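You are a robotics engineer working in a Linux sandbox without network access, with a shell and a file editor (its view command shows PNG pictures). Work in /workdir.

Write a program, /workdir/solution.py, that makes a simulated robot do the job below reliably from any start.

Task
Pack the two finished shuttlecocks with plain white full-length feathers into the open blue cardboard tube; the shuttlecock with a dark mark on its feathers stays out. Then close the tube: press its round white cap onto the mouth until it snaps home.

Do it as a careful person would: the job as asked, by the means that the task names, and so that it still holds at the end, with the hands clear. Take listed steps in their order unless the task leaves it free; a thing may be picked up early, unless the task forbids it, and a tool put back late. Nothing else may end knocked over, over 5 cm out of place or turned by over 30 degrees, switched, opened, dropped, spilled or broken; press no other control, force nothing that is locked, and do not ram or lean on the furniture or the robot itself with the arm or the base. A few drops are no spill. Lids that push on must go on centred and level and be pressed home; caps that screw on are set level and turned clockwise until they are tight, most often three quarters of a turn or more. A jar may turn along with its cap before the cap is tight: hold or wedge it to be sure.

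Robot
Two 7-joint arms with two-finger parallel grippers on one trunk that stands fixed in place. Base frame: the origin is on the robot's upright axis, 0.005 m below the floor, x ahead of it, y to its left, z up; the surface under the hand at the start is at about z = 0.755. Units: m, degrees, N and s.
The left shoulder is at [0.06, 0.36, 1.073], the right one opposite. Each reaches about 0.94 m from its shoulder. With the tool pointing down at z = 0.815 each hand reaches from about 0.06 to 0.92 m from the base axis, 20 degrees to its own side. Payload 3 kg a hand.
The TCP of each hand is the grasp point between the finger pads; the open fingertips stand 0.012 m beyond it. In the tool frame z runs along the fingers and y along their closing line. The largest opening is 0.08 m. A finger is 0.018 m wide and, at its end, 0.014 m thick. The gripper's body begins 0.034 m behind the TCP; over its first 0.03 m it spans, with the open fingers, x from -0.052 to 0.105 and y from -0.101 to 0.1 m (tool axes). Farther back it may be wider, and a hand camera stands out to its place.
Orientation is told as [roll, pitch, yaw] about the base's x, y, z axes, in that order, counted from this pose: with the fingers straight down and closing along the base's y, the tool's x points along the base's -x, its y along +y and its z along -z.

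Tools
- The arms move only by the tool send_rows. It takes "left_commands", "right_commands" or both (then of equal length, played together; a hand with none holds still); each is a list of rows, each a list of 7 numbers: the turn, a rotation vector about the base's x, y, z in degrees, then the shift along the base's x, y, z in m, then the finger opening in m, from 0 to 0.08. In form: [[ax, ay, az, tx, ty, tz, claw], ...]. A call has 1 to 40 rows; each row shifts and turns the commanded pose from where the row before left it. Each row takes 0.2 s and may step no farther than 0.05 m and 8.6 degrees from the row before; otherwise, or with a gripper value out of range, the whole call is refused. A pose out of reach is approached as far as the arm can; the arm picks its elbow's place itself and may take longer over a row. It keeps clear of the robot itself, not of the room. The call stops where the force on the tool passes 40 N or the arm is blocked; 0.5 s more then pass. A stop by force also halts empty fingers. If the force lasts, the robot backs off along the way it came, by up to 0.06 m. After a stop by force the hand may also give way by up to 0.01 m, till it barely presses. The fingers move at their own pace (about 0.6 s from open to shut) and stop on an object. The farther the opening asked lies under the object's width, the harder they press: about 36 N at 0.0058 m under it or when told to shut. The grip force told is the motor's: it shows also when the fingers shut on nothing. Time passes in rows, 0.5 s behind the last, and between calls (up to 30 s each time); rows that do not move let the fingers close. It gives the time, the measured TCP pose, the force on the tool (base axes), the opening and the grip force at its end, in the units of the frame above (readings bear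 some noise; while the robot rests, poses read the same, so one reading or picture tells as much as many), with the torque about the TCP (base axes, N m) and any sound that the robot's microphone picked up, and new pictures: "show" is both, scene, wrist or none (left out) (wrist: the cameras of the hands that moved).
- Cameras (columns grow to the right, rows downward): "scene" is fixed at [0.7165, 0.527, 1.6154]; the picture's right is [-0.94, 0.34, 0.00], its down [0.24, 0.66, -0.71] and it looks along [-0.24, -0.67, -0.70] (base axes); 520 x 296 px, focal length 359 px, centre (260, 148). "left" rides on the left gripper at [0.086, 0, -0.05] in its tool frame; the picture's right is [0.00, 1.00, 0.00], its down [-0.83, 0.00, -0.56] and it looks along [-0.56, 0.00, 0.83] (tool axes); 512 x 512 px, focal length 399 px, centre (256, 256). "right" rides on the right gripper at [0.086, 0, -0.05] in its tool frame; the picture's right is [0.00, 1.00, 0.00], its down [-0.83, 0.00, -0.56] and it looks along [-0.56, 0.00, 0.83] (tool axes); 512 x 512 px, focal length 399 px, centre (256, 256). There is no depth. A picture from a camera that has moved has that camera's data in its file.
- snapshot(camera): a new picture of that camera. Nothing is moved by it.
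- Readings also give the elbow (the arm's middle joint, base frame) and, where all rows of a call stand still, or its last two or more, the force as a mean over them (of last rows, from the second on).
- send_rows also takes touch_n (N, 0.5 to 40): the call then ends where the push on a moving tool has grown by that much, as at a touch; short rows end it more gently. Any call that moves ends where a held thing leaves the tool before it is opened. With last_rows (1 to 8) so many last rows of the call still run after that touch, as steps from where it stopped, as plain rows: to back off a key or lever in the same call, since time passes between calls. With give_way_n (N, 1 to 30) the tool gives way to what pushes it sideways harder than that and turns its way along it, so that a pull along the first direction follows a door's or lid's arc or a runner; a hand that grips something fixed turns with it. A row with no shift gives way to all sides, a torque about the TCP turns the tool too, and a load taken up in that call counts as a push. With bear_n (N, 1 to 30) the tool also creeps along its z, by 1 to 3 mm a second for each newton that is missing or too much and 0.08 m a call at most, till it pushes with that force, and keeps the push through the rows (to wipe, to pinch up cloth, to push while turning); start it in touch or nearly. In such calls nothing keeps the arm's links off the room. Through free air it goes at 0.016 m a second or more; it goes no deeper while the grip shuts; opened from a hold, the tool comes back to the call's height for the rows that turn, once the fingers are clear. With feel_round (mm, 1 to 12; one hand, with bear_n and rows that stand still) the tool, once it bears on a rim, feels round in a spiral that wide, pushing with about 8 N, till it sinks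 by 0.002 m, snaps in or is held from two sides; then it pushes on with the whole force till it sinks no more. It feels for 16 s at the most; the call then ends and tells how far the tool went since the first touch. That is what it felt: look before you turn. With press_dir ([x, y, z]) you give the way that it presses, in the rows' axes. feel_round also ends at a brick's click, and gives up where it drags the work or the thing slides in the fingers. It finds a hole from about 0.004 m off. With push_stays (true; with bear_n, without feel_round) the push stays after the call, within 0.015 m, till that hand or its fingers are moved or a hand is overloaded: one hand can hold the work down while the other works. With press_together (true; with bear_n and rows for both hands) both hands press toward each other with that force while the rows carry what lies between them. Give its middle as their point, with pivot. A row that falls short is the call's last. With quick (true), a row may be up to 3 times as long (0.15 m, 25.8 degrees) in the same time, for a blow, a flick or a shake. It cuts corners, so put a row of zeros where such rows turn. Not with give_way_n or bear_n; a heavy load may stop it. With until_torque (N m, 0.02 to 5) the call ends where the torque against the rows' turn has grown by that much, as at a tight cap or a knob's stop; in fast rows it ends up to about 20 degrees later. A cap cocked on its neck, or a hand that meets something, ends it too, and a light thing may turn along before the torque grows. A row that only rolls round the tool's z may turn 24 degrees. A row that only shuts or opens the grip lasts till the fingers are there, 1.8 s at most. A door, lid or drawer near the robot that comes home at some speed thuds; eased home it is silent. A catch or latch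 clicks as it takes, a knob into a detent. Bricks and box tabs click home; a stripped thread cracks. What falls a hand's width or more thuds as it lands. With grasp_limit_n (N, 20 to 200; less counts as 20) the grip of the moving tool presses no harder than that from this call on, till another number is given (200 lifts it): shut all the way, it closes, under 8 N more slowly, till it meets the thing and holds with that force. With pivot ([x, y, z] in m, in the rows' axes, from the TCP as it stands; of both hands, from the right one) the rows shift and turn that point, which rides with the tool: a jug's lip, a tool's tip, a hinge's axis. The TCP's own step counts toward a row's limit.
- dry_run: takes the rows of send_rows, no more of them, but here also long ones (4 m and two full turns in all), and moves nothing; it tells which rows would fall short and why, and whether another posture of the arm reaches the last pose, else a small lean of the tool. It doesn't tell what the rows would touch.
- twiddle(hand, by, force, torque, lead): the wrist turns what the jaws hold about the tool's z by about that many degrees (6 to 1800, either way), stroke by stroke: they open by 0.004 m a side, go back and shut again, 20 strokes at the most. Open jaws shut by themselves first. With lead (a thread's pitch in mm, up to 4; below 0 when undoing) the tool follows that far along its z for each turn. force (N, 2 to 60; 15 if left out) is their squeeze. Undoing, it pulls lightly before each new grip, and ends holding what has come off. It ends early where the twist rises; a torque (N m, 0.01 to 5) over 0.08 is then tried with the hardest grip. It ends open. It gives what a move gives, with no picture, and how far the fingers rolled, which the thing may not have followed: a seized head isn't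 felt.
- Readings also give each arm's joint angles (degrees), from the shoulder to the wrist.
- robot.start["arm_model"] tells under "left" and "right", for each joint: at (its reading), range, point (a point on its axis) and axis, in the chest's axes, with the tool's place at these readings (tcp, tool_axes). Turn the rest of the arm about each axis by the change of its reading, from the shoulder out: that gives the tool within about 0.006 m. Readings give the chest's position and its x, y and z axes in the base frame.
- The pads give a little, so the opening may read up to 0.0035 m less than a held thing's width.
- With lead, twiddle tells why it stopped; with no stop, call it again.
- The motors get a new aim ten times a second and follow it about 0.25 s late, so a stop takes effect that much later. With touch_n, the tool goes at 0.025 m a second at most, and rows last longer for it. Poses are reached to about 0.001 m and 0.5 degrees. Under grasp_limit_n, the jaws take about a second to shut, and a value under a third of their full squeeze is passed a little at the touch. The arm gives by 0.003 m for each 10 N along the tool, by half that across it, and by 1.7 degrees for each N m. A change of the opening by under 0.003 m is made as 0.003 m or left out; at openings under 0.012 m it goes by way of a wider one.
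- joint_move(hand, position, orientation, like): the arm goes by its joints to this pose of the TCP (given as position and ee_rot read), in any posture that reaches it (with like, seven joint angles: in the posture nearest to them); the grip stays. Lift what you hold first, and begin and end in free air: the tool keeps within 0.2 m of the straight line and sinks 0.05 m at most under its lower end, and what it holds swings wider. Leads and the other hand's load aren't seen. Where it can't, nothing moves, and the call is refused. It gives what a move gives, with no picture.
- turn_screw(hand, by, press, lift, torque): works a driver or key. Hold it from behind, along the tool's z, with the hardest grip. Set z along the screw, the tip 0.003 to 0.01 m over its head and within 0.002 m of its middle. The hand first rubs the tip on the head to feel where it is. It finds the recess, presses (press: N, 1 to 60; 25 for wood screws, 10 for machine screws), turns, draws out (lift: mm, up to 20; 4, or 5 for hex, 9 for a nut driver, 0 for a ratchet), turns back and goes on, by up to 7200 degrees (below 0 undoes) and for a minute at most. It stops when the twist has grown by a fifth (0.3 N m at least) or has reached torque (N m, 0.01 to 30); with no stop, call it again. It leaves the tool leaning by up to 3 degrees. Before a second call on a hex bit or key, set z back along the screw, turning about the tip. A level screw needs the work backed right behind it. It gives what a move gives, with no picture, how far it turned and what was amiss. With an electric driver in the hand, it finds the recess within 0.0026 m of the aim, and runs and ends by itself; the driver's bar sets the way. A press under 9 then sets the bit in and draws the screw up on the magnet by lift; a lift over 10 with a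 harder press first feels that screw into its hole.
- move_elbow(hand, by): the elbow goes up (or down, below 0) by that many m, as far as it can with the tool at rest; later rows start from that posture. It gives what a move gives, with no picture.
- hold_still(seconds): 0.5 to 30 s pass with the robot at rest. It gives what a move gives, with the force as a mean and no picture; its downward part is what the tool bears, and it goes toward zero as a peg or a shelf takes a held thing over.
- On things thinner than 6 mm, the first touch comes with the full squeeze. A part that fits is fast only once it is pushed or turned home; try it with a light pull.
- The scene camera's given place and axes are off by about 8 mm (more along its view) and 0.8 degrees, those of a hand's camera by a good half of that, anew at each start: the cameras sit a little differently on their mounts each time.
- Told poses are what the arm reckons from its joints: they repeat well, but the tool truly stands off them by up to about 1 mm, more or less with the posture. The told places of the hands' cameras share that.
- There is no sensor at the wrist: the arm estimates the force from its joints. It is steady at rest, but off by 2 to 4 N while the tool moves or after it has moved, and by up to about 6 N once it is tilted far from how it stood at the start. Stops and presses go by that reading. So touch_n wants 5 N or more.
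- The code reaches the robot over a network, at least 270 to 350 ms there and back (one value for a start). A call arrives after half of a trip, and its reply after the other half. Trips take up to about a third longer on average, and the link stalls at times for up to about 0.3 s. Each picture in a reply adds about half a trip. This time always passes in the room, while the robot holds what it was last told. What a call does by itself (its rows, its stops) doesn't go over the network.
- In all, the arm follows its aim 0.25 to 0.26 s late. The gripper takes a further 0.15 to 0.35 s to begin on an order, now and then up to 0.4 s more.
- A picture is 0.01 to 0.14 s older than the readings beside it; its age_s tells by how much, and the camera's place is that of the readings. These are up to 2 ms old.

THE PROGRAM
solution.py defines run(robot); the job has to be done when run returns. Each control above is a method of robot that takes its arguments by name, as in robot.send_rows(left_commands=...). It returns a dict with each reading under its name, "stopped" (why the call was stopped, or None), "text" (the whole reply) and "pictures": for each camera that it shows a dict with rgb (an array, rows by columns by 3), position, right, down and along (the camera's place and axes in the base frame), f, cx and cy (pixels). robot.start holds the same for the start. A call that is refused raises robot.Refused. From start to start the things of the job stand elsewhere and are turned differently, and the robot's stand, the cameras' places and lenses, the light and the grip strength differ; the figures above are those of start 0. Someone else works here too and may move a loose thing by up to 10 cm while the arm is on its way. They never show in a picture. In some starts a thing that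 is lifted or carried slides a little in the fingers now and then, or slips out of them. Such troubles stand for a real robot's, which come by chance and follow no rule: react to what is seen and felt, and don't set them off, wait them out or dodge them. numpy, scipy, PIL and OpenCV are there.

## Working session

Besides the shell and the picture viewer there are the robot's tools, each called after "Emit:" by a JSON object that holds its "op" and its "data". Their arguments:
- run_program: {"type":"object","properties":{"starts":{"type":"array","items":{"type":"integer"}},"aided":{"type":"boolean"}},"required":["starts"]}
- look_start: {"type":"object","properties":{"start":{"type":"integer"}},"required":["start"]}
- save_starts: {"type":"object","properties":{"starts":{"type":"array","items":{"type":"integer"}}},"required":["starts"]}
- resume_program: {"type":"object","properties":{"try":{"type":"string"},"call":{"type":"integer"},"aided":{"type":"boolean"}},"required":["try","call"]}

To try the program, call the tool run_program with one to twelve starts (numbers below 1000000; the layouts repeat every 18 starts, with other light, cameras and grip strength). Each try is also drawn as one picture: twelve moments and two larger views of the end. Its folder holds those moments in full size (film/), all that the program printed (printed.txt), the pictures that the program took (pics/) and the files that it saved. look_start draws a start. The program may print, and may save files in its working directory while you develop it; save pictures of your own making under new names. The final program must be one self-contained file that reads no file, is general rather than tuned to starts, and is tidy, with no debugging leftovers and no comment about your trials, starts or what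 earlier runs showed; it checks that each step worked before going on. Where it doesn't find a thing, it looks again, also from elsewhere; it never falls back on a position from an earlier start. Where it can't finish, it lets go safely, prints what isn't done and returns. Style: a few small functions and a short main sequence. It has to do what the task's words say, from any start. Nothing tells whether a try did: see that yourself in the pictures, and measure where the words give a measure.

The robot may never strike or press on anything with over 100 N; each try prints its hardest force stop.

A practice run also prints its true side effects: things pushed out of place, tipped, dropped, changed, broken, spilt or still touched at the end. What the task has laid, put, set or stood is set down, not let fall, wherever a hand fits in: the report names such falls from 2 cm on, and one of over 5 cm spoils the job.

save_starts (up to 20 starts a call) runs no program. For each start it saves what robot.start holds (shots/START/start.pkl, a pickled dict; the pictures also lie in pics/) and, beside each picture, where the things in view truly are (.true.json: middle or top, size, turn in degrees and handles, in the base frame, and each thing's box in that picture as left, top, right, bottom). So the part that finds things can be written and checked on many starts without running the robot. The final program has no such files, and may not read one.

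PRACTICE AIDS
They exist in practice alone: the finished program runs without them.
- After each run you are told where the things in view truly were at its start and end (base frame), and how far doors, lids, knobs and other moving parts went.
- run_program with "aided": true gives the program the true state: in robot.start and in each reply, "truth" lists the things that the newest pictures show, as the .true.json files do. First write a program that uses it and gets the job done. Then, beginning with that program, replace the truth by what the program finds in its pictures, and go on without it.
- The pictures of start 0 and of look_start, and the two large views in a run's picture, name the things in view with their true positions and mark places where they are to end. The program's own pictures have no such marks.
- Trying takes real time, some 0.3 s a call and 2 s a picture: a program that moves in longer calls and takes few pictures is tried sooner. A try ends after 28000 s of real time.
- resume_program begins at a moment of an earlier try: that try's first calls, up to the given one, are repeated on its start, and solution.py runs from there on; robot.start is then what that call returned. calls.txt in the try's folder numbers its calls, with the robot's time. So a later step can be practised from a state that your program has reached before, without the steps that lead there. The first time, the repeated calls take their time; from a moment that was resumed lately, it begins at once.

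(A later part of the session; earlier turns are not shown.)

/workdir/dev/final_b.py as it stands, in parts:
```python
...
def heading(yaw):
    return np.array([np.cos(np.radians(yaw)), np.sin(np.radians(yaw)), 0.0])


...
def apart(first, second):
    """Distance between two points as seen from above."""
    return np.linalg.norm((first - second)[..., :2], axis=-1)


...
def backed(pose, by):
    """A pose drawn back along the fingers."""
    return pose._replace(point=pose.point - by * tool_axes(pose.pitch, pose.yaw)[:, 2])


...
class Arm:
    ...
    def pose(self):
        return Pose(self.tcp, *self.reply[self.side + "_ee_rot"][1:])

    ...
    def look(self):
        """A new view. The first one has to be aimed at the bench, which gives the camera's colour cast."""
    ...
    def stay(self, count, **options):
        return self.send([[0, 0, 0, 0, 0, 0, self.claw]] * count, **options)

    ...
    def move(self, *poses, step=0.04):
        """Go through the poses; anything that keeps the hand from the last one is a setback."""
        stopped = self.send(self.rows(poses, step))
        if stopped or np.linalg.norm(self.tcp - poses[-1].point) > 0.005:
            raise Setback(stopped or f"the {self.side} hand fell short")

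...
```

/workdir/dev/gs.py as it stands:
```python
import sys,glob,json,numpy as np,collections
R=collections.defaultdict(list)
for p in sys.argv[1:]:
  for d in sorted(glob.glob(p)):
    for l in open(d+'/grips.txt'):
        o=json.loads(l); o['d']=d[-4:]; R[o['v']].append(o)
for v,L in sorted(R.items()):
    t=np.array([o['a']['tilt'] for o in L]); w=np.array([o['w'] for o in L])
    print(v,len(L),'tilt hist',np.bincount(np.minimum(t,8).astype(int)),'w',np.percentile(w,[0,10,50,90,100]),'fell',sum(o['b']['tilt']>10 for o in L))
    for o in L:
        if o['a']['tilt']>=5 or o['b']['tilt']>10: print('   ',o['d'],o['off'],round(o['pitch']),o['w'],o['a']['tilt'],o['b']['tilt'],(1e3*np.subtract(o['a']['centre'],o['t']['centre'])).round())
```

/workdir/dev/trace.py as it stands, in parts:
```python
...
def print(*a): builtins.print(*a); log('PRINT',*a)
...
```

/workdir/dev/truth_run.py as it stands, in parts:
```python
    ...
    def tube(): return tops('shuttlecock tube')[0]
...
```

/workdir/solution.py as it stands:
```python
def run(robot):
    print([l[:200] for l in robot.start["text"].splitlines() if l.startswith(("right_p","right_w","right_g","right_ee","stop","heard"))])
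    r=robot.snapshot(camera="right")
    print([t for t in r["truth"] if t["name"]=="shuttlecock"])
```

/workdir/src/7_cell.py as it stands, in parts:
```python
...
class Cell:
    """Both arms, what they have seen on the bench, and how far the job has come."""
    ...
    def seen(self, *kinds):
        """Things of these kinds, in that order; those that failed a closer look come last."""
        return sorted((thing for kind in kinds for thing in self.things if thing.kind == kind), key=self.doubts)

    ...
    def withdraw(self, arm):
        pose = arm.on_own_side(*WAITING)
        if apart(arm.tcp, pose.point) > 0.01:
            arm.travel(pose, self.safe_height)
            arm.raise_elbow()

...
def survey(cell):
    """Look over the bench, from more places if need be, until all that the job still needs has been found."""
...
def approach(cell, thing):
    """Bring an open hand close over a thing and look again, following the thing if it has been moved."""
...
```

Emit:
{"op": "resume_program", "data": {"try": "073_start4015", "call": 15, "aided": true}}

```text
start 4015: the program ran to its end; ended at 30 s after 1 calls; force stops 0; side effects: none; picture: runs/074_start4015/film.png
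truly, at the start (base frame, m): shuttlecock middle [0.463, 0.105, 0.784], turned 24.0 degrees; shuttlecock tube middle [0.857, -0.013, 0.856], turned -84.0 degrees; shuttlecock middle [0.772, -0.146, 0.784], turned 131.0 degrees
truly, at the end (base frame, m): shuttlecock middle [0.168, -0.137, 0.065], turned -149.0 degrees; shuttlecock tube middle [0.857, -0.013, 0.856], turned -84.0 degrees; shuttlecock middle [0.772, -0.146, 0.784], turned 131.0 degrees; tube cap middle [0.66, -0.149, 0.748], turned -88.0 degrees; spoilt feather middle [0.787, 0.239, 0.748], turned -88.0 degrees; spoilt feather middle [0.812, 0.236, 0.748], turned -85.0 degrees; waste tray middle [0.82, 0.225, 0.759], turned -88.0 degrees; spoilt feather middle [0.829, 0.232, 0.748], turned -88.0 degrees; spoilt feather middle [0.853, 0.229, 0.748], turned -85.0 degrees
['right_position: [0.4636, 0.1066, 0.8127]', 'right_ee_rot: [0.0, -34.7, 39.5]', 'right_wrist_force: [-1.0, -0.4, -2.7]', 'right_width: 0.0524', 'right_grasp_force: 0.0', 'stopped in row 1 (right hand): the held thing left the tool; the commanded pose is now the measured one']
[{'name': 'shuttlecock', 'centre': [0.254, 0.003, 0.079], 'size': [0.065, 0.065, 0.085], 'yaw': 78.0, 'tilt': 48, 'foot_top_z': [0.017, 0.14]}, {'name': 'shuttlecock', 'centre': [0.772, -0.146, 0.784], 'size': [0.065, 0.065, 0.085], 'yaw': 131.0, 'tilt': 0, 'foot_top_z': [0.741, 0.826]}]
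```

```bash
cd /workdir; for r in 052 053 054; do echo == $r; tail -1 $(ls -d runs/${r}_* | head -1)/solution.py | cut -c1-200; grep -h "^N=\|VARIANTS=" $(ls -d runs/${r}_* | head -1)/solution.py | cut -c1-200;  python3 dev/gs.py "runs/${r}_*"; done; cat runs/050_start2000/printed.txt runs/051_start2000/printed.txt | cut -c1-250 | head -30; sed -n '/^def run/,$p' runs/051_start2000/solution.py | tail -22
```

```text
== 052
VARIANTS=[('A',0.005,'direct'),('B',0.005,'ramp'),('C',0.0,'direct'),('D',-0.004,'direct')]
N=60; SIGMA=0.001
VARIANTS=[('A',0.005,'direct'),('B',0.005,'ramp'),('C',0.0,'direct'),('D',-0.004,'direct')]
A 41 tilt hist [19 22] w [0.0643 0.0653 0.0664 0.0673 0.0676] fell 0
B 41 tilt hist [14 22  2  1  0  0  0  0  2] w [0.0447 0.0647 0.0661 0.067  0.0673] fell 2
    2000 [0.9, -0.6] 0 0.0626 17 74 [  6. -11.  -1.]
    2001 [-0.8, -2.8] 0 0.0447 74 74 [ -5. -31. -21.]
C 41 tilt hist [19 20  1  0  0  1] w [0.0643 0.0649 0.0659 0.0666 0.0667] fell 0
    2000 [1.9, -0.1] 0 0.0659 5 10 [2. 4. 0.]
D 38 tilt hist [15 21  1  0  1] w [0.0645  0.06497 0.0658  0.0664  0.0667 ] fell 0
== 053
VARIANTS=[('A',0.005,'direct'),('S',0.005,'shut'),('E',0.009,'direct'),('F',0.014,'direct')]
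N=80; SIGMA=0.0008
VARIANTS=[('A',0.005,'direct'),('S',0.005,'shut'),('E',0.009,'direct'),('F',0.014,'direct')]
A 160 tilt hist [78 75  5  1  0  0  0  0  1] w [0.064   0.06509 0.0661  0.06681 0.0674 ] fell 1
    2003 [-0.1, 1.2] 0 0.064 15 74 [-3. 11.  0.]
E 160 tilt hist [89 67  4] w [0.0623  0.0633  0.06455 0.0655  0.0662 ] fell 0
F 160 tilt hist [90 67  3] w [0.0591  0.05999 0.0611  0.0619  0.0626 ] fell 0
S 160 tilt hist [73 76  9  1  0  1] w [0.0643 0.0651 0.0661 0.067  0.0676] fell 0
    2005 [-0.4, -0.5] 0 0.066 5 10 [-2. -4.  0.]
== 054
VARIANTS=[('E',0.009,'direct'),('G',0.012,'direct')]
N=90; SIGMA=0.001
VARIANTS=[('E',0.009,'direct'),('G',0.012,'direct')]
E 311 tilt hist [142 151  17   0   0   0   0   0   1] w [0.0527 0.0632 0.0645 0.0655 0.0665] fell 1
    2008 [2.6, 1.1] -42 0.0527 74 74 [-28. -38. -21.]
G 309 tilt hist [125 163  20   1] w [0.0603 0.0613 0.0626 0.0635 0.0649] fell 0
30.0 [0.4316, 0.2549, 0.8262] [-0.3, 0.3, 29.2] 0.0449 0.0 [0.6, 0.2, 1.3] None
t: 30.0
left_position: [0.4202, 0.4899, 1.1999]
left_ee_rot: [-0.2, -9.9, -50.3]
left_wrist_force: [-0.4, -0.4, -3.0]
left_mean force: [-0.29, -0.36, -2.98]
left_ft_torque: [0.01, 0.0, 0.06]
left_widt
[([0.391, 0.179, 0.765], 80), ([0.448, 0.06, 0.789], 0)]
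31.9 [0.4316, 0.2549, 0.8263] [-0.3, 0.3, 29.2] 0.0449 0.1 [0.7, 0.1, 1.3] None
[([0.391, 0.179, 0.764], 80), ([0.448, 0.06, 0.789], 0)]
34.9 [0.4316, 0.2549, 0.8263] [-0.3, 0.3, 29.2] 0.08 0.0 [0.6, 0.2, 1.3] None
[([0.391, 0.179, 0.764], 80), ([0.448, 0.06, 0.789], 0)]
26.7 [0.431, 0.2552, 0.8262] [-0.3, 0.2, 29.2] 0.08 0.0 [0.4, -0.7, 1.2] None []
[([0.43, 0.256, 0.789], 0), ([0.448, 0.06, 0.789], 0)]
29.9 [0.4315, 0.2548, 0.8261] [-0.3, 0.3, 29.2] 0.0661 19.8 [0.7, 0.2, 1.3] None []
[([0.433, 0.252, 0.789], 5), ([0.448, 0.06, 0.789], 0)]
def run(robot):
    def show(r): print(r['t'],r['right_position'],r['right_ee_rot'],r['right_width'],r['right_grasp_force'],r['right_wrist_force'],r.get('stopped'),[x for x in r['text'].split('\n') if not x.startswith(('left','right','chest','truth','t:'))])
    def snap():
        r=robot.snapshot(camera='right'); print([(t['centre'],t['tilt']) for t in r.get('truth',[]) if t['name']=='shuttlecock'])
    show(robot.start); snap()
    show(robot.send_rows(right_commands=[[0,0,0,0,0,0,0.045]]*6,grasp_limit_n=20)); snap()
```

```bash
cd /workdir; cat > solution.py <<'E'
def run(robot):
    def tr(r): return [(t['centre'],t['tilt'],t['yaw']) for t in r.get('truth',[]) if t['name']=='shuttlecock'][:1]
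    r=robot.snapshot(camera="right"); print(tr(r))
    for k in range(12):
        r=robot.send_rows(right_commands=[[0]*6+[0.041]]*6,grasp_limit_n=20); a=tr(r); w=r['right_width']; f=r['right_wrist_force']
        if k<2: b=tr(robot.snapshot(camera="right"))
        r=robot.send_rows(right_commands=[[0]*6+[0.08]]*6,grasp_limit_n=20)
        print(w,f,a,b if k<2 else '',tr(r))
        if w<.05: break
E
```

```text
(no output)
```

Emit:
{"op": "resume_program", "data": {"try": "073_start4015", "call": 14, "aided": true}}

```text
start 4015: the program ran to its end; ended at 95 s after 27 calls; force stops 0; side effects: none; picture: runs/075_start4015/film.png
truly, at the start (base frame, m): shuttlecock middle [0.463, 0.105, 0.784], turned 24.0 degrees; shuttlecock tube middle [0.857, -0.013, 0.856], turned -84.0 degrees; shuttlecock middle [0.772, -0.146, 0.784], turned 131.0 degrees
truly, at the end (base frame, m): shuttlecock middle [0.463, 0.105, 0.784], turned 25.0 degrees; shuttlecock tube middle [0.857, -0.013, 0.856], turned -84.0 degrees; shuttlecock middle [0.772, -0.146, 0.784], turned 131.0 degrees; tube cap middle [0.66, -0.149, 0.748], turned -88.0 degrees; spoilt feather middle [0.787, 0.239, 0.748], turned -88.0 degrees; spoilt feather middle [0.812, 0.236, 0.748], turned -85.0 degrees; waste tray middle [0.82, 0.225, 0.759], turned -88.0 degrees; spoilt feather middle [0.829, 0.232, 0.748], turned -88.0 degrees; spoilt feather middle [0.853, 0.229, 0.748], turned -85.0 degrees
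[([0.463, 0.105, 0.784], 0, 24.0)]
0.0626 [-1.0, -0.5, -2.7] [([0.463, 0.105, 0.784], 0, 24.0)] [([0.463, 0.105, 0.784], 0, 24.0)] [([0.463, 0.105, 0.784], 0, 24.0)]
0.0623 [-1.0, -0.5, -2.6] [([0.463, 0.105, 0.784], 0, 24.0)] [([0.463, 0.105, 0.784], 0, 24.0)] [([0.463, 0.105, 0.784], 0, 24.0)]
0.0623 [-1.1, -0.4, -2.5] [([0.463, 0.105, 0.784], 0, 24.0)]  [([0.463, 0.105, 0.784], 0, 24.0)]
0.0623 [-1.1, -0.4, -2.6] [([0.463, 0.105, 0.784], 0, 24.0)]  [([0.463, 0.105, 0.784], 0, 24.0)]
0.0623 [-1.1, -0.4, -2.7] [([0.463, 0.105, 0.784], 0, 24.0)]  [([0.463, 0.105, 0.784], 0, 24.0)]
0.0623 [-1.1, -0.4, -2.7] [([0.463, 0.105, 0.784], 0, 24.0)]  [([0.463, 0.105, 0.784], 0, 24.0)]
0.0623 [-1.0, -0.3, -2.7] [([0.463, 0.105, 0.784], 0, 25.0)]  [([0.463, 0.105, 0.784], 0, 25.0)]
0.0623 [-1.0, -0.2, -2.6] [([0.463, 0.105, 0.784], 0, 25.0)]  [([0.463, 0.105, 0.784], 0, 25.0)]
0.0623 [-1.2, -0.4, -2.7] [([0.463, 0.105, 0.784], 0, 25.0)]  [([0.463, 0.105, 0.784], 0, 25.0)]
0.061 [-1.1, -0.4, -2.7] [([0.463, 0.105, 0.785], 1, 25.0)]  [([0.463, 0.105, 0.784], 0, 25.0)]
0.0621 [-1.0, -0.4, -2.6] [([0.463, 0.105, 0.784], 0, 25.0)]  [([0.463, 0.105, 0.784], 0, 25.0)]
0.0621 [-1.2, -0.4, -2.7] [([0.463, 0.105, 0.784], 0, 25.0)]  [([0.463, 0.105, 0.784], 0, 25.0)]
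```

```bash
cd /workdir; cat > dev/gripstat2.py <<'E'


def run(robot):
    import json
    f=open('grips.txt','w'); cell=Cell(robot); survey(cell)
    rng=np.random.default_rng(int(abs(cell.tube.top[0])*1e6))
    def truth(arm,near):
        ts=[t for t in arm.reply['truth'] if t['name']=='shuttlecock']
        return min(ts,key=lambda t:apart(np.array(t['centre']),near)) if ts else dict(centre=[0,0,0],tilt=99)
    n=0
    for i,sh in enumerate(cell.seen('standing')):
        try: arm,sh,grasp,_=approach(cell,min(cell.seen('standing'),key=lambda s:apart(s.top,sh.top)))
        except Exception as e: print(repr(e)); continue
        arm.stay(1); t=truth(arm,sh.top)
        while n<N*(i+1)//2 and t['tilt']<4 and apart(np.array(t['centre']),sh.top)<0.02:
            v=VARIANTS[n%len(VARIANTS)]; n+=1
            top=np.array(t['centre'])+0.0425*UP
            off=np.append(rng.normal(0,SIGMA,2).clip(-.004,.004),0)
            g=Pose(top-v[1]*UP+off,grasp.pitch,grasp.yaw+rng.uniform(-11,11))
            try: arm.move(g,step=0.015)
            except Setback as e: print(e); break
            arm.claw=v[3]; arm.stay(v[4],grasp_limit_n=v[2])
            w=arm.width; a=truth(arm,top); a['f']=arm.reply[arm.side+'_grasp_force']; arm.claw=OPEN; arm.stay(2); b=truth(arm,top)
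            if b['tilt']>=4: arm.stay(15); b=truth(arm,top)
            f.write(json.dumps(dict(v=v[0],off=(np.array([off@heading(g.yaw),off@heading(g.yaw+90)])*1e3).round(1).tolist(),pitch=float(g.pitch),yaw=float(g.yaw),w=w,t=t,a=a,b=b))+'\n'); f.flush()
            t=b
        arm.move(backed(arm.pose,0.06))
    print(n); a=cell.arms[0]; cell.withdraw(a)
    for a in cell.arms: a.move(a.pose._replace(pitch=-70,yaw=0)); a.look()
E
cat src/*.py dev/gripstat2.py > solution.py; echo "N=600; SIGMA=0.0013; VARIANTS=[('A',0.012,20,0.041,3),('B',0.012,200,0.059,3),('C',0.012,20,0.058,3),('D',0.016,20,0.041,3)]" >> solution.py
```

```text
(no output)
```

Emit:
{"op": "run_program", "data": {"starts": [4015,3029,2000,4014,4016,4017,4020,4022,4023,4025,3022,3021], "aided": true}}

```text
start 4015: the program ran to its end; ended at 309 s after 169 calls; force stops 0; side effects: shuttle on the floor; picture: runs/076_start4015/film.png
truly, at the start (base frame, m): shuttlecock middle [0.463, 0.105, 0.784], turned 24.0 degrees; shuttlecock tube middle [0.857, -0.013, 0.856], turned -84.0 degrees; shuttlecock middle [0.772, -0.146, 0.784], turned 131.0 degrees
truly, at the end (base frame, m): shuttlecock tube middle [0.857, -0.013, 0.856], turned -84.0 degrees; shuttlecock middle [0.772, -0.165, 0.784], turned 123.0 degrees
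47

start 3029: the program ran to its end; ended at 3227 s after 1827 calls; force stops 0; side effects: none; picture: runs/076_start3029/film.png
truly, at the start (base frame, m): shuttlecock middle [0.53, 0.206, 0.799], turned -69.0 degrees; shuttlecock tube middle [0.754, -0.218, 0.871], turned 20.0 degrees; shuttlecock middle [0.455, -0.095, 0.799], turned -147.0 degrees
truly, at the end (base frame, m): shuttlecock middle [0.524, 0.212, 0.799], turned -59.0 degrees; shuttlecock tube middle [0.754, -0.218, 0.871], turned 20.0 degrees; shuttlecock middle [0.461, -0.114, 0.799], turned -131.0 degrees
600

start 2000: the program ran to its end; ended at 3094 s after 1829 calls; force stops 0; side effects: none; picture: runs/076_start2000/film.png
truly, at the start (base frame, m): shuttlecock middle [0.43, 0.256, 0.789], turned 131.0 degrees; shuttlecock tube middle [0.578, 0.183, 0.861], turned -19.0 degrees; shuttlecock middle [0.448, 0.06, 0.789], turned 173.0 degrees
truly, at the end (base frame, m): shuttlecock middle [0.429, 0.257, 0.789], turned 123.0 degrees; shuttlecock tube middle [0.578, 0.183, 0.861], turned -19.0 degrees; shuttlecock middle [0.45, 0.061, 0.789], turned 167.0 degrees
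600

start 4014: the program ran to its end; ended at 3223 s after 1827 calls; force stops 0; side effects: none; picture: runs/076_start4014/film.png
truly, at the start (base frame, m): shuttlecock middle [0.488, 0.162, 0.789], turned -38.0 degrees; shuttlecock tube middle [0.775, -0.131, 0.862], turned 76.0 degrees; shuttlecock middle [0.567, -0.033, 0.789], turned -56.0 degrees
truly, at the end (base frame, m): shuttlecock middle [0.487, 0.162, 0.789], turned -36.0 degrees; shuttlecock tube middle [0.775, -0.131, 0.862], turned 76.0 degrees; shuttlecock middle [0.565, -0.029, 0.789], turned -48.0 degrees
600

start 4016: the program ran to its end; ended at 3201 s after 1828 calls; force stops 0; side effects: none; picture: runs/076_start4016/film.png
truly, at the start (base frame, m): shuttlecock middle [0.43, 0.256, 0.793], turned 131.0 degrees; shuttlecock tube middle [0.578, 0.183, 0.866], turned -19.0 degrees; shuttlecock middle [0.448, 0.06, 0.793], turned 173.0 degrees
truly, at the end (base frame, m): shuttlecock tube middle [0.578, 0.183, 0.866], turned -19.0 degrees
600

start 4017: the program ran to its end; ended at 2949 s after 1688 calls; force stops 0; side effects: none; picture: runs/076_start4017/film.png
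truly, at the start (base frame, m): shuttlecock middle [0.483, 0.223, 0.797], turned -126.0 degrees; shuttlecock tube middle [0.656, -0.078, 0.869], turned -131.0 degrees; shuttlecock middle [0.496, 0.063, 0.797], turned -26.0 degrees
truly, at the end (base frame, m): shuttlecock middle [0.476, 0.241, 0.797], turned -126.0 degrees; shuttlecock tube middle [0.656, -0.078, 0.869], turned -131.0 degrees; shuttlecock middle [0.5, 0.066, 0.797], turned -19.0 degrees
553

start 4020: the program ran to its end; ended at 3044 s after 1790 calls; force stops 0; side effects: none; picture: runs/076_start4020/film.png
truly, at the start (base frame, m): shuttlecock middle [0.699, 0.107, 0.79], turned -1.0 degrees; shuttlecock tube middle [0.796, -0.057, 0.862], turned -74.0 degrees; shuttlecock middle [0.512, -0.083, 0.79], turned 140.0 degrees
truly, at the end (base frame, m): shuttlecock middle [0.728, 0.126, 0.769], turned -74.0 degrees; shuttlecock tube middle [0.796, -0.057, 0.862], turned -74.0 degrees; shuttlecock middle [0.464, -0.125, 0.769], turned 131.0 degrees
587

start 4022: the program ran to its end; ended at 3118 s after 1828 calls; force stops 0; side effects: none; picture: runs/076_start4022/film.png
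truly, at the start (base frame, m): shuttlecock middle [0.537, 0.093, 0.785], turned -155.0 degrees; shuttlecock tube middle [0.774, 0.032, 0.858], turned -48.0 degrees; shuttlecock middle [0.63, 0.125, 0.785], turned 177.0 degrees
truly, at the end (base frame, m): shuttlecock middle [0.533, 0.095, 0.785], turned -160.0 degrees; shuttlecock tube middle [0.774, 0.032, 0.858], turned -48.0 degrees; shuttlecock middle [0.628, 0.124, 0.785], turned 173.0 degrees
600

start 4023: the program ran to its end; ended at 3157 s after 1829 calls; force stops 0; side effects: none; picture: runs/076_start4023/film.png
truly, at the start (base frame, m): shuttlecock middle [0.412, 0.118, 0.784], turned 152.0 degrees; shuttlecock tube middle [0.821, 0.02, 0.857], turned -93.0 degrees; shuttlecock middle [0.514, 0.205, 0.784], turned -21.0 degrees
truly, at the end (base frame, m): shuttlecock middle [0.406, 0.121, 0.784], turned 151.0 degrees; shuttlecock tube middle [0.821, 0.02, 0.857], turned -93.0 degrees; shuttlecock middle [0.511, 0.204, 0.784], turned -24.0 degrees
600

start 4025: the program ran to its end; ended at 3233 s after 1828 calls; force stops 0; side effects: none; picture: runs/076_start4025/film.png
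truly, at the start (base frame, m): shuttlecock middle [0.575, 0.201, 0.794], turned -56.0 degrees; shuttlecock tube middle [0.792, 0.06, 0.867], turned -125.0 degrees; shuttlecock middle [0.446, 0.012, 0.794], turned 171.0 degrees
truly, at the end (base frame, m): shuttlecock middle [0.57, 0.195, 0.794], turned -48.0 degrees; shuttlecock tube middle [0.792, 0.06, 0.867], turned -125.0 degrees; shuttlecock middle [0.44, 0.008, 0.794], turned 176.0 degrees
600

start 3022: the program ran to its end; ended at 3289 s after 1828 calls; force stops 0; side effects: none; picture: runs/076_start3022/film.png
truly, at the start (base frame, m): shuttlecock middle [0.75, -0.057, 0.799], turned -13.0 degrees; shuttlecock tube middle [0.84, 0.075, 0.872], turned 97.0 degrees; shuttlecock middle [0.472, 0.165, 0.799], turned 120.0 degrees
truly, at the end (base frame, m): shuttlecock middle [0.748, -0.057, 0.799], turned -13.0 degrees; shuttlecock tube middle [0.84, 0.075, 0.872], turned 97.0 degrees; shuttlecock middle [0.469, 0.167, 0.799], turned 121.0 degrees
600

start 3021: the program ran to its end; ended at 3065 s after 1828 calls; force stops 0; side effects: none; picture: runs/076_start3021/film.png
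truly, at the start (base frame, m): shuttlecock middle [0.476, 0.322, 0.783], turned 48.0 degrees; shuttlecock tube middle [0.724, 0.039, 0.856], turned -17.0 degrees; shuttlecock middle [0.428, -0.041, 0.783], turned -55.0 degrees
truly, at the end (base frame, m): shuttlecock middle [0.473, 0.325, 0.783], turned 54.0 degrees; shuttlecock tube middle [0.724, 0.039, 0.856], turned -17.0 degrees; shuttlecock middle [0.425, -0.042, 0.783], turned -55.0 degrees
600
```

```bash
cd /workdir; python3 dev/gs.py 'runs/076_*'
```

```text
A 1648 tilt hist [665 770 196  17] w [0.0549 0.0611 0.0623 0.0632 0.0642] fell 0
B 1647 tilt hist [696 799 137  13   1   1] w [0.0588 0.0612 0.0623 0.0631 0.0642] fell 1
    4015 [0.4, -1.1] -35 0.0593 5 74 [ 1. -6.  5.]
C 1647 tilt hist [660 795 176  15   0   0   0   0   1] w [0.057  0.0612 0.0623 0.0632 0.0646] fell 1
    4020 [-1.8, 2.3] -15 0.0573 9 74 [-3.  7.  8.]
D 1645 tilt hist [623 816 186  18   1   0   0   1] w [0.051  0.0584 0.0595 0.0605 0.0619] fell 1
    4020 [-1.8, 0.8] -15 0.051 7 74 [-8.  0. 10.]
```

```bash
cd /workdir; python3 - <<'E'
import glob,json,numpy as np
A=[]
for d in sorted(glob.glob('runs/076_*')):
    L=[json.loads(l) for l in open(d+'/grips.txt')]; s=''
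    for o in L: o['up']=round((o['a']['centre'][2]-o['t']['centre'][2])*1e3)
    for v in 'ABCD':
        u=np.array([o['up'] for o in L if o['v']==v]); s+=f" {v}: {(u>=1).sum():3d} {(u>=2).sum():2d} {(u>=4).sum()} f{np.median([o['a']['f'] for o in L if o['v']==v]):.0f} |"
    print(d[-4:],len(L),sorted({o['pitch'] for o in L}),s); A+=L
for o in A:
    if o['up']>=3: print(o['v'],o['off'],o['pitch'],o['w'],o['up'],o['a']['tilt'],round((o['t']['yaw']-o['yaw'])%22.5))
E
```

```text
2000 600 [0.0]  A:   0  0 0 f20 | B:   0  0 0 f20 | C:   0  0 0 f20 | D:   2  0 0 f20 |
3021 600 [0.0]  A:   1  0 0 f18 | B:   2  0 0 f18 | C:   0  0 0 f18 | D:   0  0 0 f18 |
3022 600 [-25.0, -20.0]  A:   0  0 0 f17 | B:   1  0 0 f21 | C:   1  0 0 f17 | D:   3  0 0 f17 |
3029 600 [0.0]  A:  17 12 4 f17 | B:   9  2 0 f21 | C:  12 10 1 f17 | D:   7  2 0 f17 |
4014 600 [0.0]  A:   5  0 0 f20 | B:   3  0 0 f20 | C:   4  0 0 f20 | D:   3  0 0 f20 |
4015 47 [-35.0]  A:   4  0 0 f18 | B:   5  4 2 f21 | C:   4  1 0 f18 | D:   2  2 0 f18 |
4016 600 [0.0]  A:   4  0 0 f17 | B:   6  0 0 f17 | C:   5  0 0 f17 | D:   2  0 0 f18 |
4017 553 [0.0]  A:  17 10 0 f18 | B:   2  0 0 f19 | C:  15 11 0 f18 | D:  11  4 0 f18 |
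4020 587 [-15.0]  A:   9  4 0 f20 | B:   5  0 0 f20 | C:   6  3 1 f20 | D:  40 27 2 f20 |
4022 600 [-10.0]  A:   1  0 0 f20 | B:   0  0 0 f19 | C:   0  0 0 f20 | D:   1  0 0 f19 |
4023 600 [-30.0, -20.0]  A:   7  0 0 f18 | B:  26  0 0 f26 | C:  14  0 0 f18 | D:   3  0 0 f18 |
4025 600 [-15.0]  A:   1  0 0 f17 | B:   0  0 0 f17 | C:   3  0 0 f17 | D:   0  0 0 f18 |
A [1.2, -1.4] 0.0 0.0588 3 1 3
C [-0.7, -0.9] 0.0 0.06 3 0 7
A [0.5, -1.9] 0.0 0.0588 3 2 11
D [-0.8, -1.1] 0.0 0.0567 3 1 8
A [2.5, -0.8] 0.0 0.0585 3 0 18
B [1.7, 0.8] 0.0 0.0588 3 1 3
D [2.5, 1.2] 0.0 0.0567 3 1 19
A [1.1, 0.4] 0.0 0.0549 9 2 21
A [-1.3, 0.4] 0.0 0.0594 3 0 21
A [-1.8, -1.5] 0.0 0.0582 4 1 4
C [1.2, -1.5] 0.0 0.0594 3 0 18
C [-1.3, 2.5] 0.0 0.057 6 3 19
A [-0.0, -0.0] 0.0 0.0582 4 1 21
A [2.0, -0.1] 0.0 0.0582 4 3 18
B [-0.0, -1.9] -35.0 0.0619 3 2 5
B [0.4, -1.1] -35.0 0.0593 5 5 7
B [-1.2, 0.9] -35.0 0.0607 4 3 13
B [0.4, 0.6] -35.0 0.061 3 3 19
C [-1.3, 1.2] 0.0 0.0589 3 1 3
A [-0.1, 2.7] 0.0 0.0589 3 1 3
A [-0.3, 1.5] 0.0 0.0589 3 1 2
A [-1.9, -0.8] 0.0 0.0591 3 2 3
C [0.6, 0.6] 0.0 0.0594 3 0 5
D [-1.2, -1.8] -15.0 0.0567 3 2 2
D [0.0, -2.7] -15.0 0.0573 3 1 1
D [0.4, -1.0] -15.0 0.057 3 2 0
A [-1.9, -0.3] -15.0 0.0597 3 2 16
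D [-1.8, 0.8] -15.0 0.051 10 7 15
D [-0.3, 0.2] -15.0 0.0555 5 2 0
A [-1.0, 1.0] -15.0 0.0591 3 3 22
A [2.1, 0.6] -15.0 0.0591 3 1 1
D [0.5, -4.0] -15.0 0.0564 3 3 6
D [-1.1, -0.1] -15.0 0.0564 3 1 1
D [1.7, -0.3] -15.0 0.0564 3 1 7
C [-1.8, 2.3] -15.0 0.0573 8 9 22
```

```bash
cd /workdir; sed -i "s/sh.top)<0.02:/sh.top)<0.04:/" dev/gripstat2.py; cat src/*.py dev/gripstat2.py > solution.py; echo "N=800; SIGMA=0.0013; VARIANTS=[('06',0.006,20,0.041,3),('08',0.008,20,0.041,3),('10',0.010,20,0.041,3),('12',0.012,20,0.041,3)]" >> solution.py
```

```text
(no output)
```

Emit:
{"op": "run_program", "data": {"starts": [4015,4020,3029,4017,2008,2000,2003,2001], "aided": true}}

```text
start 4015: the program ran to its end; ended at 2195 s after 1267 calls; force stops 0; side effects: none; picture: runs/077_start4015/film.png
truly, at the start (base frame, m): shuttlecock middle [0.463, 0.105, 0.784], turned 24.0 degrees; shuttlecock tube middle [0.857, -0.013, 0.856], turned -84.0 degrees; shuttlecock middle [0.772, -0.146, 0.784], turned 131.0 degrees
truly, at the end (base frame, m): shuttlecock middle [0.433, 0.096, 0.784], turned 17.0 degrees; shuttlecock tube middle [0.857, -0.013, 0.856], turned -84.0 degrees; shuttlecock middle [0.825, -0.131, 0.763], turned 113.0 degrees
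413

start 4020: the program ran to its end; ended at 1864 s after 1088 calls; force stops 0; side effects: none; picture: runs/077_start4020/film.png
truly, at the start (base frame, m): shuttlecock middle [0.699, 0.107, 0.79], turned -1.0 degrees; shuttlecock tube middle [0.796, -0.057, 0.862], turned -74.0 degrees; shuttlecock middle [0.512, -0.083, 0.79], turned 140.0 degrees
truly, at the end (base frame, m): shuttlecock middle [0.581, 0.258, 0.769], turned -75.0 degrees; shuttlecock tube middle [0.796, -0.057, 0.862], turned -74.0 degrees; shuttlecock middle [0.459, -0.083, 0.769], turned 100.0 degrees
353

start 3029: the program ran to its end; ended at 818 s after 452 calls; force stops 0; side effects: shuttle on the floor; picture: runs/077_start3029/film.png
truly, at the start (base frame, m): shuttlecock middle [0.53, 0.206, 0.799], turned -69.0 degrees; shuttlecock tube middle [0.754, -0.218, 0.871], turned 20.0 degrees; shuttlecock middle [0.455, -0.095, 0.799], turned -147.0 degrees
truly, at the end (base frame, m): shuttlecock middle [0.563, 0.173, 0.778], turned -112.0 degrees; shuttlecock tube middle [0.754, -0.218, 0.871], turned 20.0 degrees
141

start 4017: the program ran to its end; ended at 468 s after 261 calls; force stops 0; side effects: none; picture: runs/077_start4017/film.png
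truly, at the start (base frame, m): shuttlecock middle [0.483, 0.223, 0.797], turned -126.0 degrees; shuttlecock tube middle [0.656, -0.078, 0.869], turned -131.0 degrees; shuttlecock middle [0.496, 0.063, 0.797], turned -26.0 degrees
truly, at the end (base frame, m): shuttlecock middle [0.483, 0.181, 0.776], turned -155.0 degrees; shuttlecock tube middle [0.656, -0.078, 0.869], turned -131.0 degrees; shuttlecock middle [0.474, 0.104, 0.776], turned 38.0 degrees
77

start 2008: the program ran to its end; ended at 801 s after 450 calls; force stops 0; side effects: none; picture: runs/077_start2008/film.png
truly, at the start (base frame, m): shuttlecock middle [0.701, 0.312, 0.8], turned 29.0 degrees; shuttlecock tube middle [0.658, 0.115, 0.872], turned 115.0 degrees; shuttlecock middle [0.693, 0.218, 0.8], turned 95.0 degrees
truly, at the end (base frame, m): shuttlecock middle [0.712, 0.279, 0.778], turned 25.0 degrees; shuttlecock tube middle [0.658, 0.115, 0.872], turned 115.0 degrees; shuttlecock middle [0.665, 0.283, 0.779], turned -99.0 degrees
Setback('neither hand can take the next thing to the tube')
141

start 2000: the program ran to its end; ended at 2744 s after 1618 calls; force stops 0; side effects: none; picture: runs/077_start2000/film.png
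truly, at the start (base frame, m): shuttlecock middle [0.43, 0.256, 0.789], turned 131.0 degrees; shuttlecock tube middle [0.578, 0.183, 0.861], turned -19.0 degrees; shuttlecock middle [0.448, 0.06, 0.789], turned 173.0 degrees
truly, at the end (base frame, m): shuttlecock middle [0.413, 0.29, 0.768], turned 160.0 degrees; shuttlecock tube middle [0.578, 0.183, 0.861], turned -19.0 degrees; shuttlecock middle [0.484, 0.049, 0.768], turned 14.0 degrees
529

start 2003: the program ran to its end; ended at 2932 s after 1748 calls; force stops 0; side effects: none; picture: runs/077_start2003/film.png
truly, at the start (base frame, m): shuttlecock middle [0.53, 0.206, 0.783], turned -69.0 degrees; shuttlecock tube middle [0.754, -0.218, 0.856], turned 20.0 degrees; shuttlecock middle [0.455, -0.095, 0.783], turned -147.0 degrees
truly, at the end (base frame, m): shuttlecock middle [0.544, 0.191, 0.762], turned -88.0 degrees; shuttlecock tube middle [0.754, -0.218, 0.856], turned 20.0 degrees; shuttlecock middle [0.461, -0.139, 0.762], turned -162.0 degrees
573

start 2001: the program ran to its end; ended at 3140 s after 1821 calls; force stops 0; side effects: none; picture: runs/077_start2001/film.png
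truly, at the start (base frame, m): shuttlecock middle [0.483, 0.223, 0.783], turned -126.0 degrees; shuttlecock tube middle [0.656, -0.078, 0.856], turned -131.0 degrees; shuttlecock middle [0.496, 0.063, 0.783], turned -26.0 degrees
truly, at the end (base frame, m): shuttlecock middle [0.467, 0.207, 0.762], turned -143.0 degrees; shuttlecock tube middle [0.656, -0.078, 0.856], turned -131.0 degrees; shuttlecock middle [0.495, 0.064, 0.783], turned -18.0 degrees
597
```

```bash
cd /workdir; python3 dev/gs.py 'runs/077_*'; python3 - <<'E'
import glob,json,numpy as np
for d in sorted(glob.glob('runs/077_*')):
    L=[json.loads(l) for l in open(d+'/grips.txt')]; s=''
    for o in L: o['up']=round((o['a']['centre'][2]-o['t']['centre'][2])*1e3)
    for v in ('06','08','10','12'):
        u=np.array([o['up'] for o in L if o['v']==v]); t=np.array([o['a']['tilt'] for o in L if o['v']==v]); s+=f" {v}: {(u>=1).sum():3d} {(u>=2).sum():2d} {(u>=4).sum()} t{(t>=3).sum():2d} |"
    print(d[-4:],len(L),sorted({o['pitch'] for o in L}),s)
E
```

```text
06 712 tilt hist [271 336  77  17   1   3   0   0   7] w [0.0406 0.065  0.0661 0.067  0.0675] fell 8
    2000 [-2.2, 0.0] 0 0.0647 12 17 [ 3. -9.  0.]
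    2000 [0.6, 2.0] 0 0.0626 20 74 [ 0. 16. -2.]
    2001 [-2.9, 0.0] 0 0.0412 55 74 [ -1.   2. -12.]
    2003 [1.0, 0.0] 0 0.0644 5 10 [-2.  3.  0.]
    2003 [-0.7, 1.3] 0 0.0407 74 74 [ 12. -12. -21.]
    2008 [-0.8, 0.1] 0 0.0649 8 13 [-5.  3.  0.]
    3029 [-1.0, 1.8] 0 0.0663 5 10 [-1.  5.  0.]
    4015 [-0.0, -1.0] -35 0.0653 2 74 [0. 0. 0.]
    4017 [1.7, 1.7] 0 0.0655 5 10 [-3.  4.  0.]
    4017 [1.3, -0.6] 0 0.0406 74 74 [-21.  44. -21.]
    4020 [-2.0, -1.3] -15 0.0411 74 74 [-96. 108. -21.]
08 704 tilt hist [283 343  70   7   0   1] w [0.06   0.0636 0.0651 0.066  0.0672] fell 1
    3029 [1.1, 3.2] 0 0.0615 5 74 [-2.  7.  3.]
10 704 tilt hist [260 345  91   7   1] w [0.0615 0.0623 0.0636 0.0646 0.066 ] fell 0
12 704 tilt hist [238 359  93  13   1] w [0.0555 0.0611 0.0624 0.0633 0.0644] fell 0
2000 529 [0.0]  06:   0  0 0 t 3 | 08:   0  0 0 t 0 | 10:   0  0 0 t 0 | 12:   1  0 0 t 0 |
2001 597 [0.0]  06:  16  0 0 t 5 | 08:  34  1 0 t 1 | 10:  15  0 0 t 0 | 12:   5  0 0 t 3 |
2003 573 [0.0]  06:   3  1 0 t 9 | 08:   2  0 0 t 1 | 10:   1  0 0 t 2 | 12:   4  0 0 t 7 |
2008 141 [0.0]  06:   5  5 2 t 3 | 08:   9  7 0 t 0 | 10:   1  0 0 t 0 | 12:   5  2 1 t 0 |
3029 141 [0.0]  06:   1  1 0 t 1 | 08:   8  6 1 t 1 | 10:   4  0 0 t 0 | 12:   4  3 1 t 0 |
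4015 413 [-35.0]  06:   0  0 0 t 2 | 08:   7  3 0 t 4 | 10:  20  4 0 t 5 | 12:  11  2 0 t 3 |
4017 77 [0.0]  06:   2  1 0 t 3 | 08:   2  2 0 t 0 | 10:   0  0 0 t 0 | 12:   4  1 0 t 0 |
4020 353 [-15.0]  06:   3  1 0 t 2 | 08:  20 13 0 t 1 | 10:   5  0 0 t 1 | 12:   6  0 0 t 1 |
```

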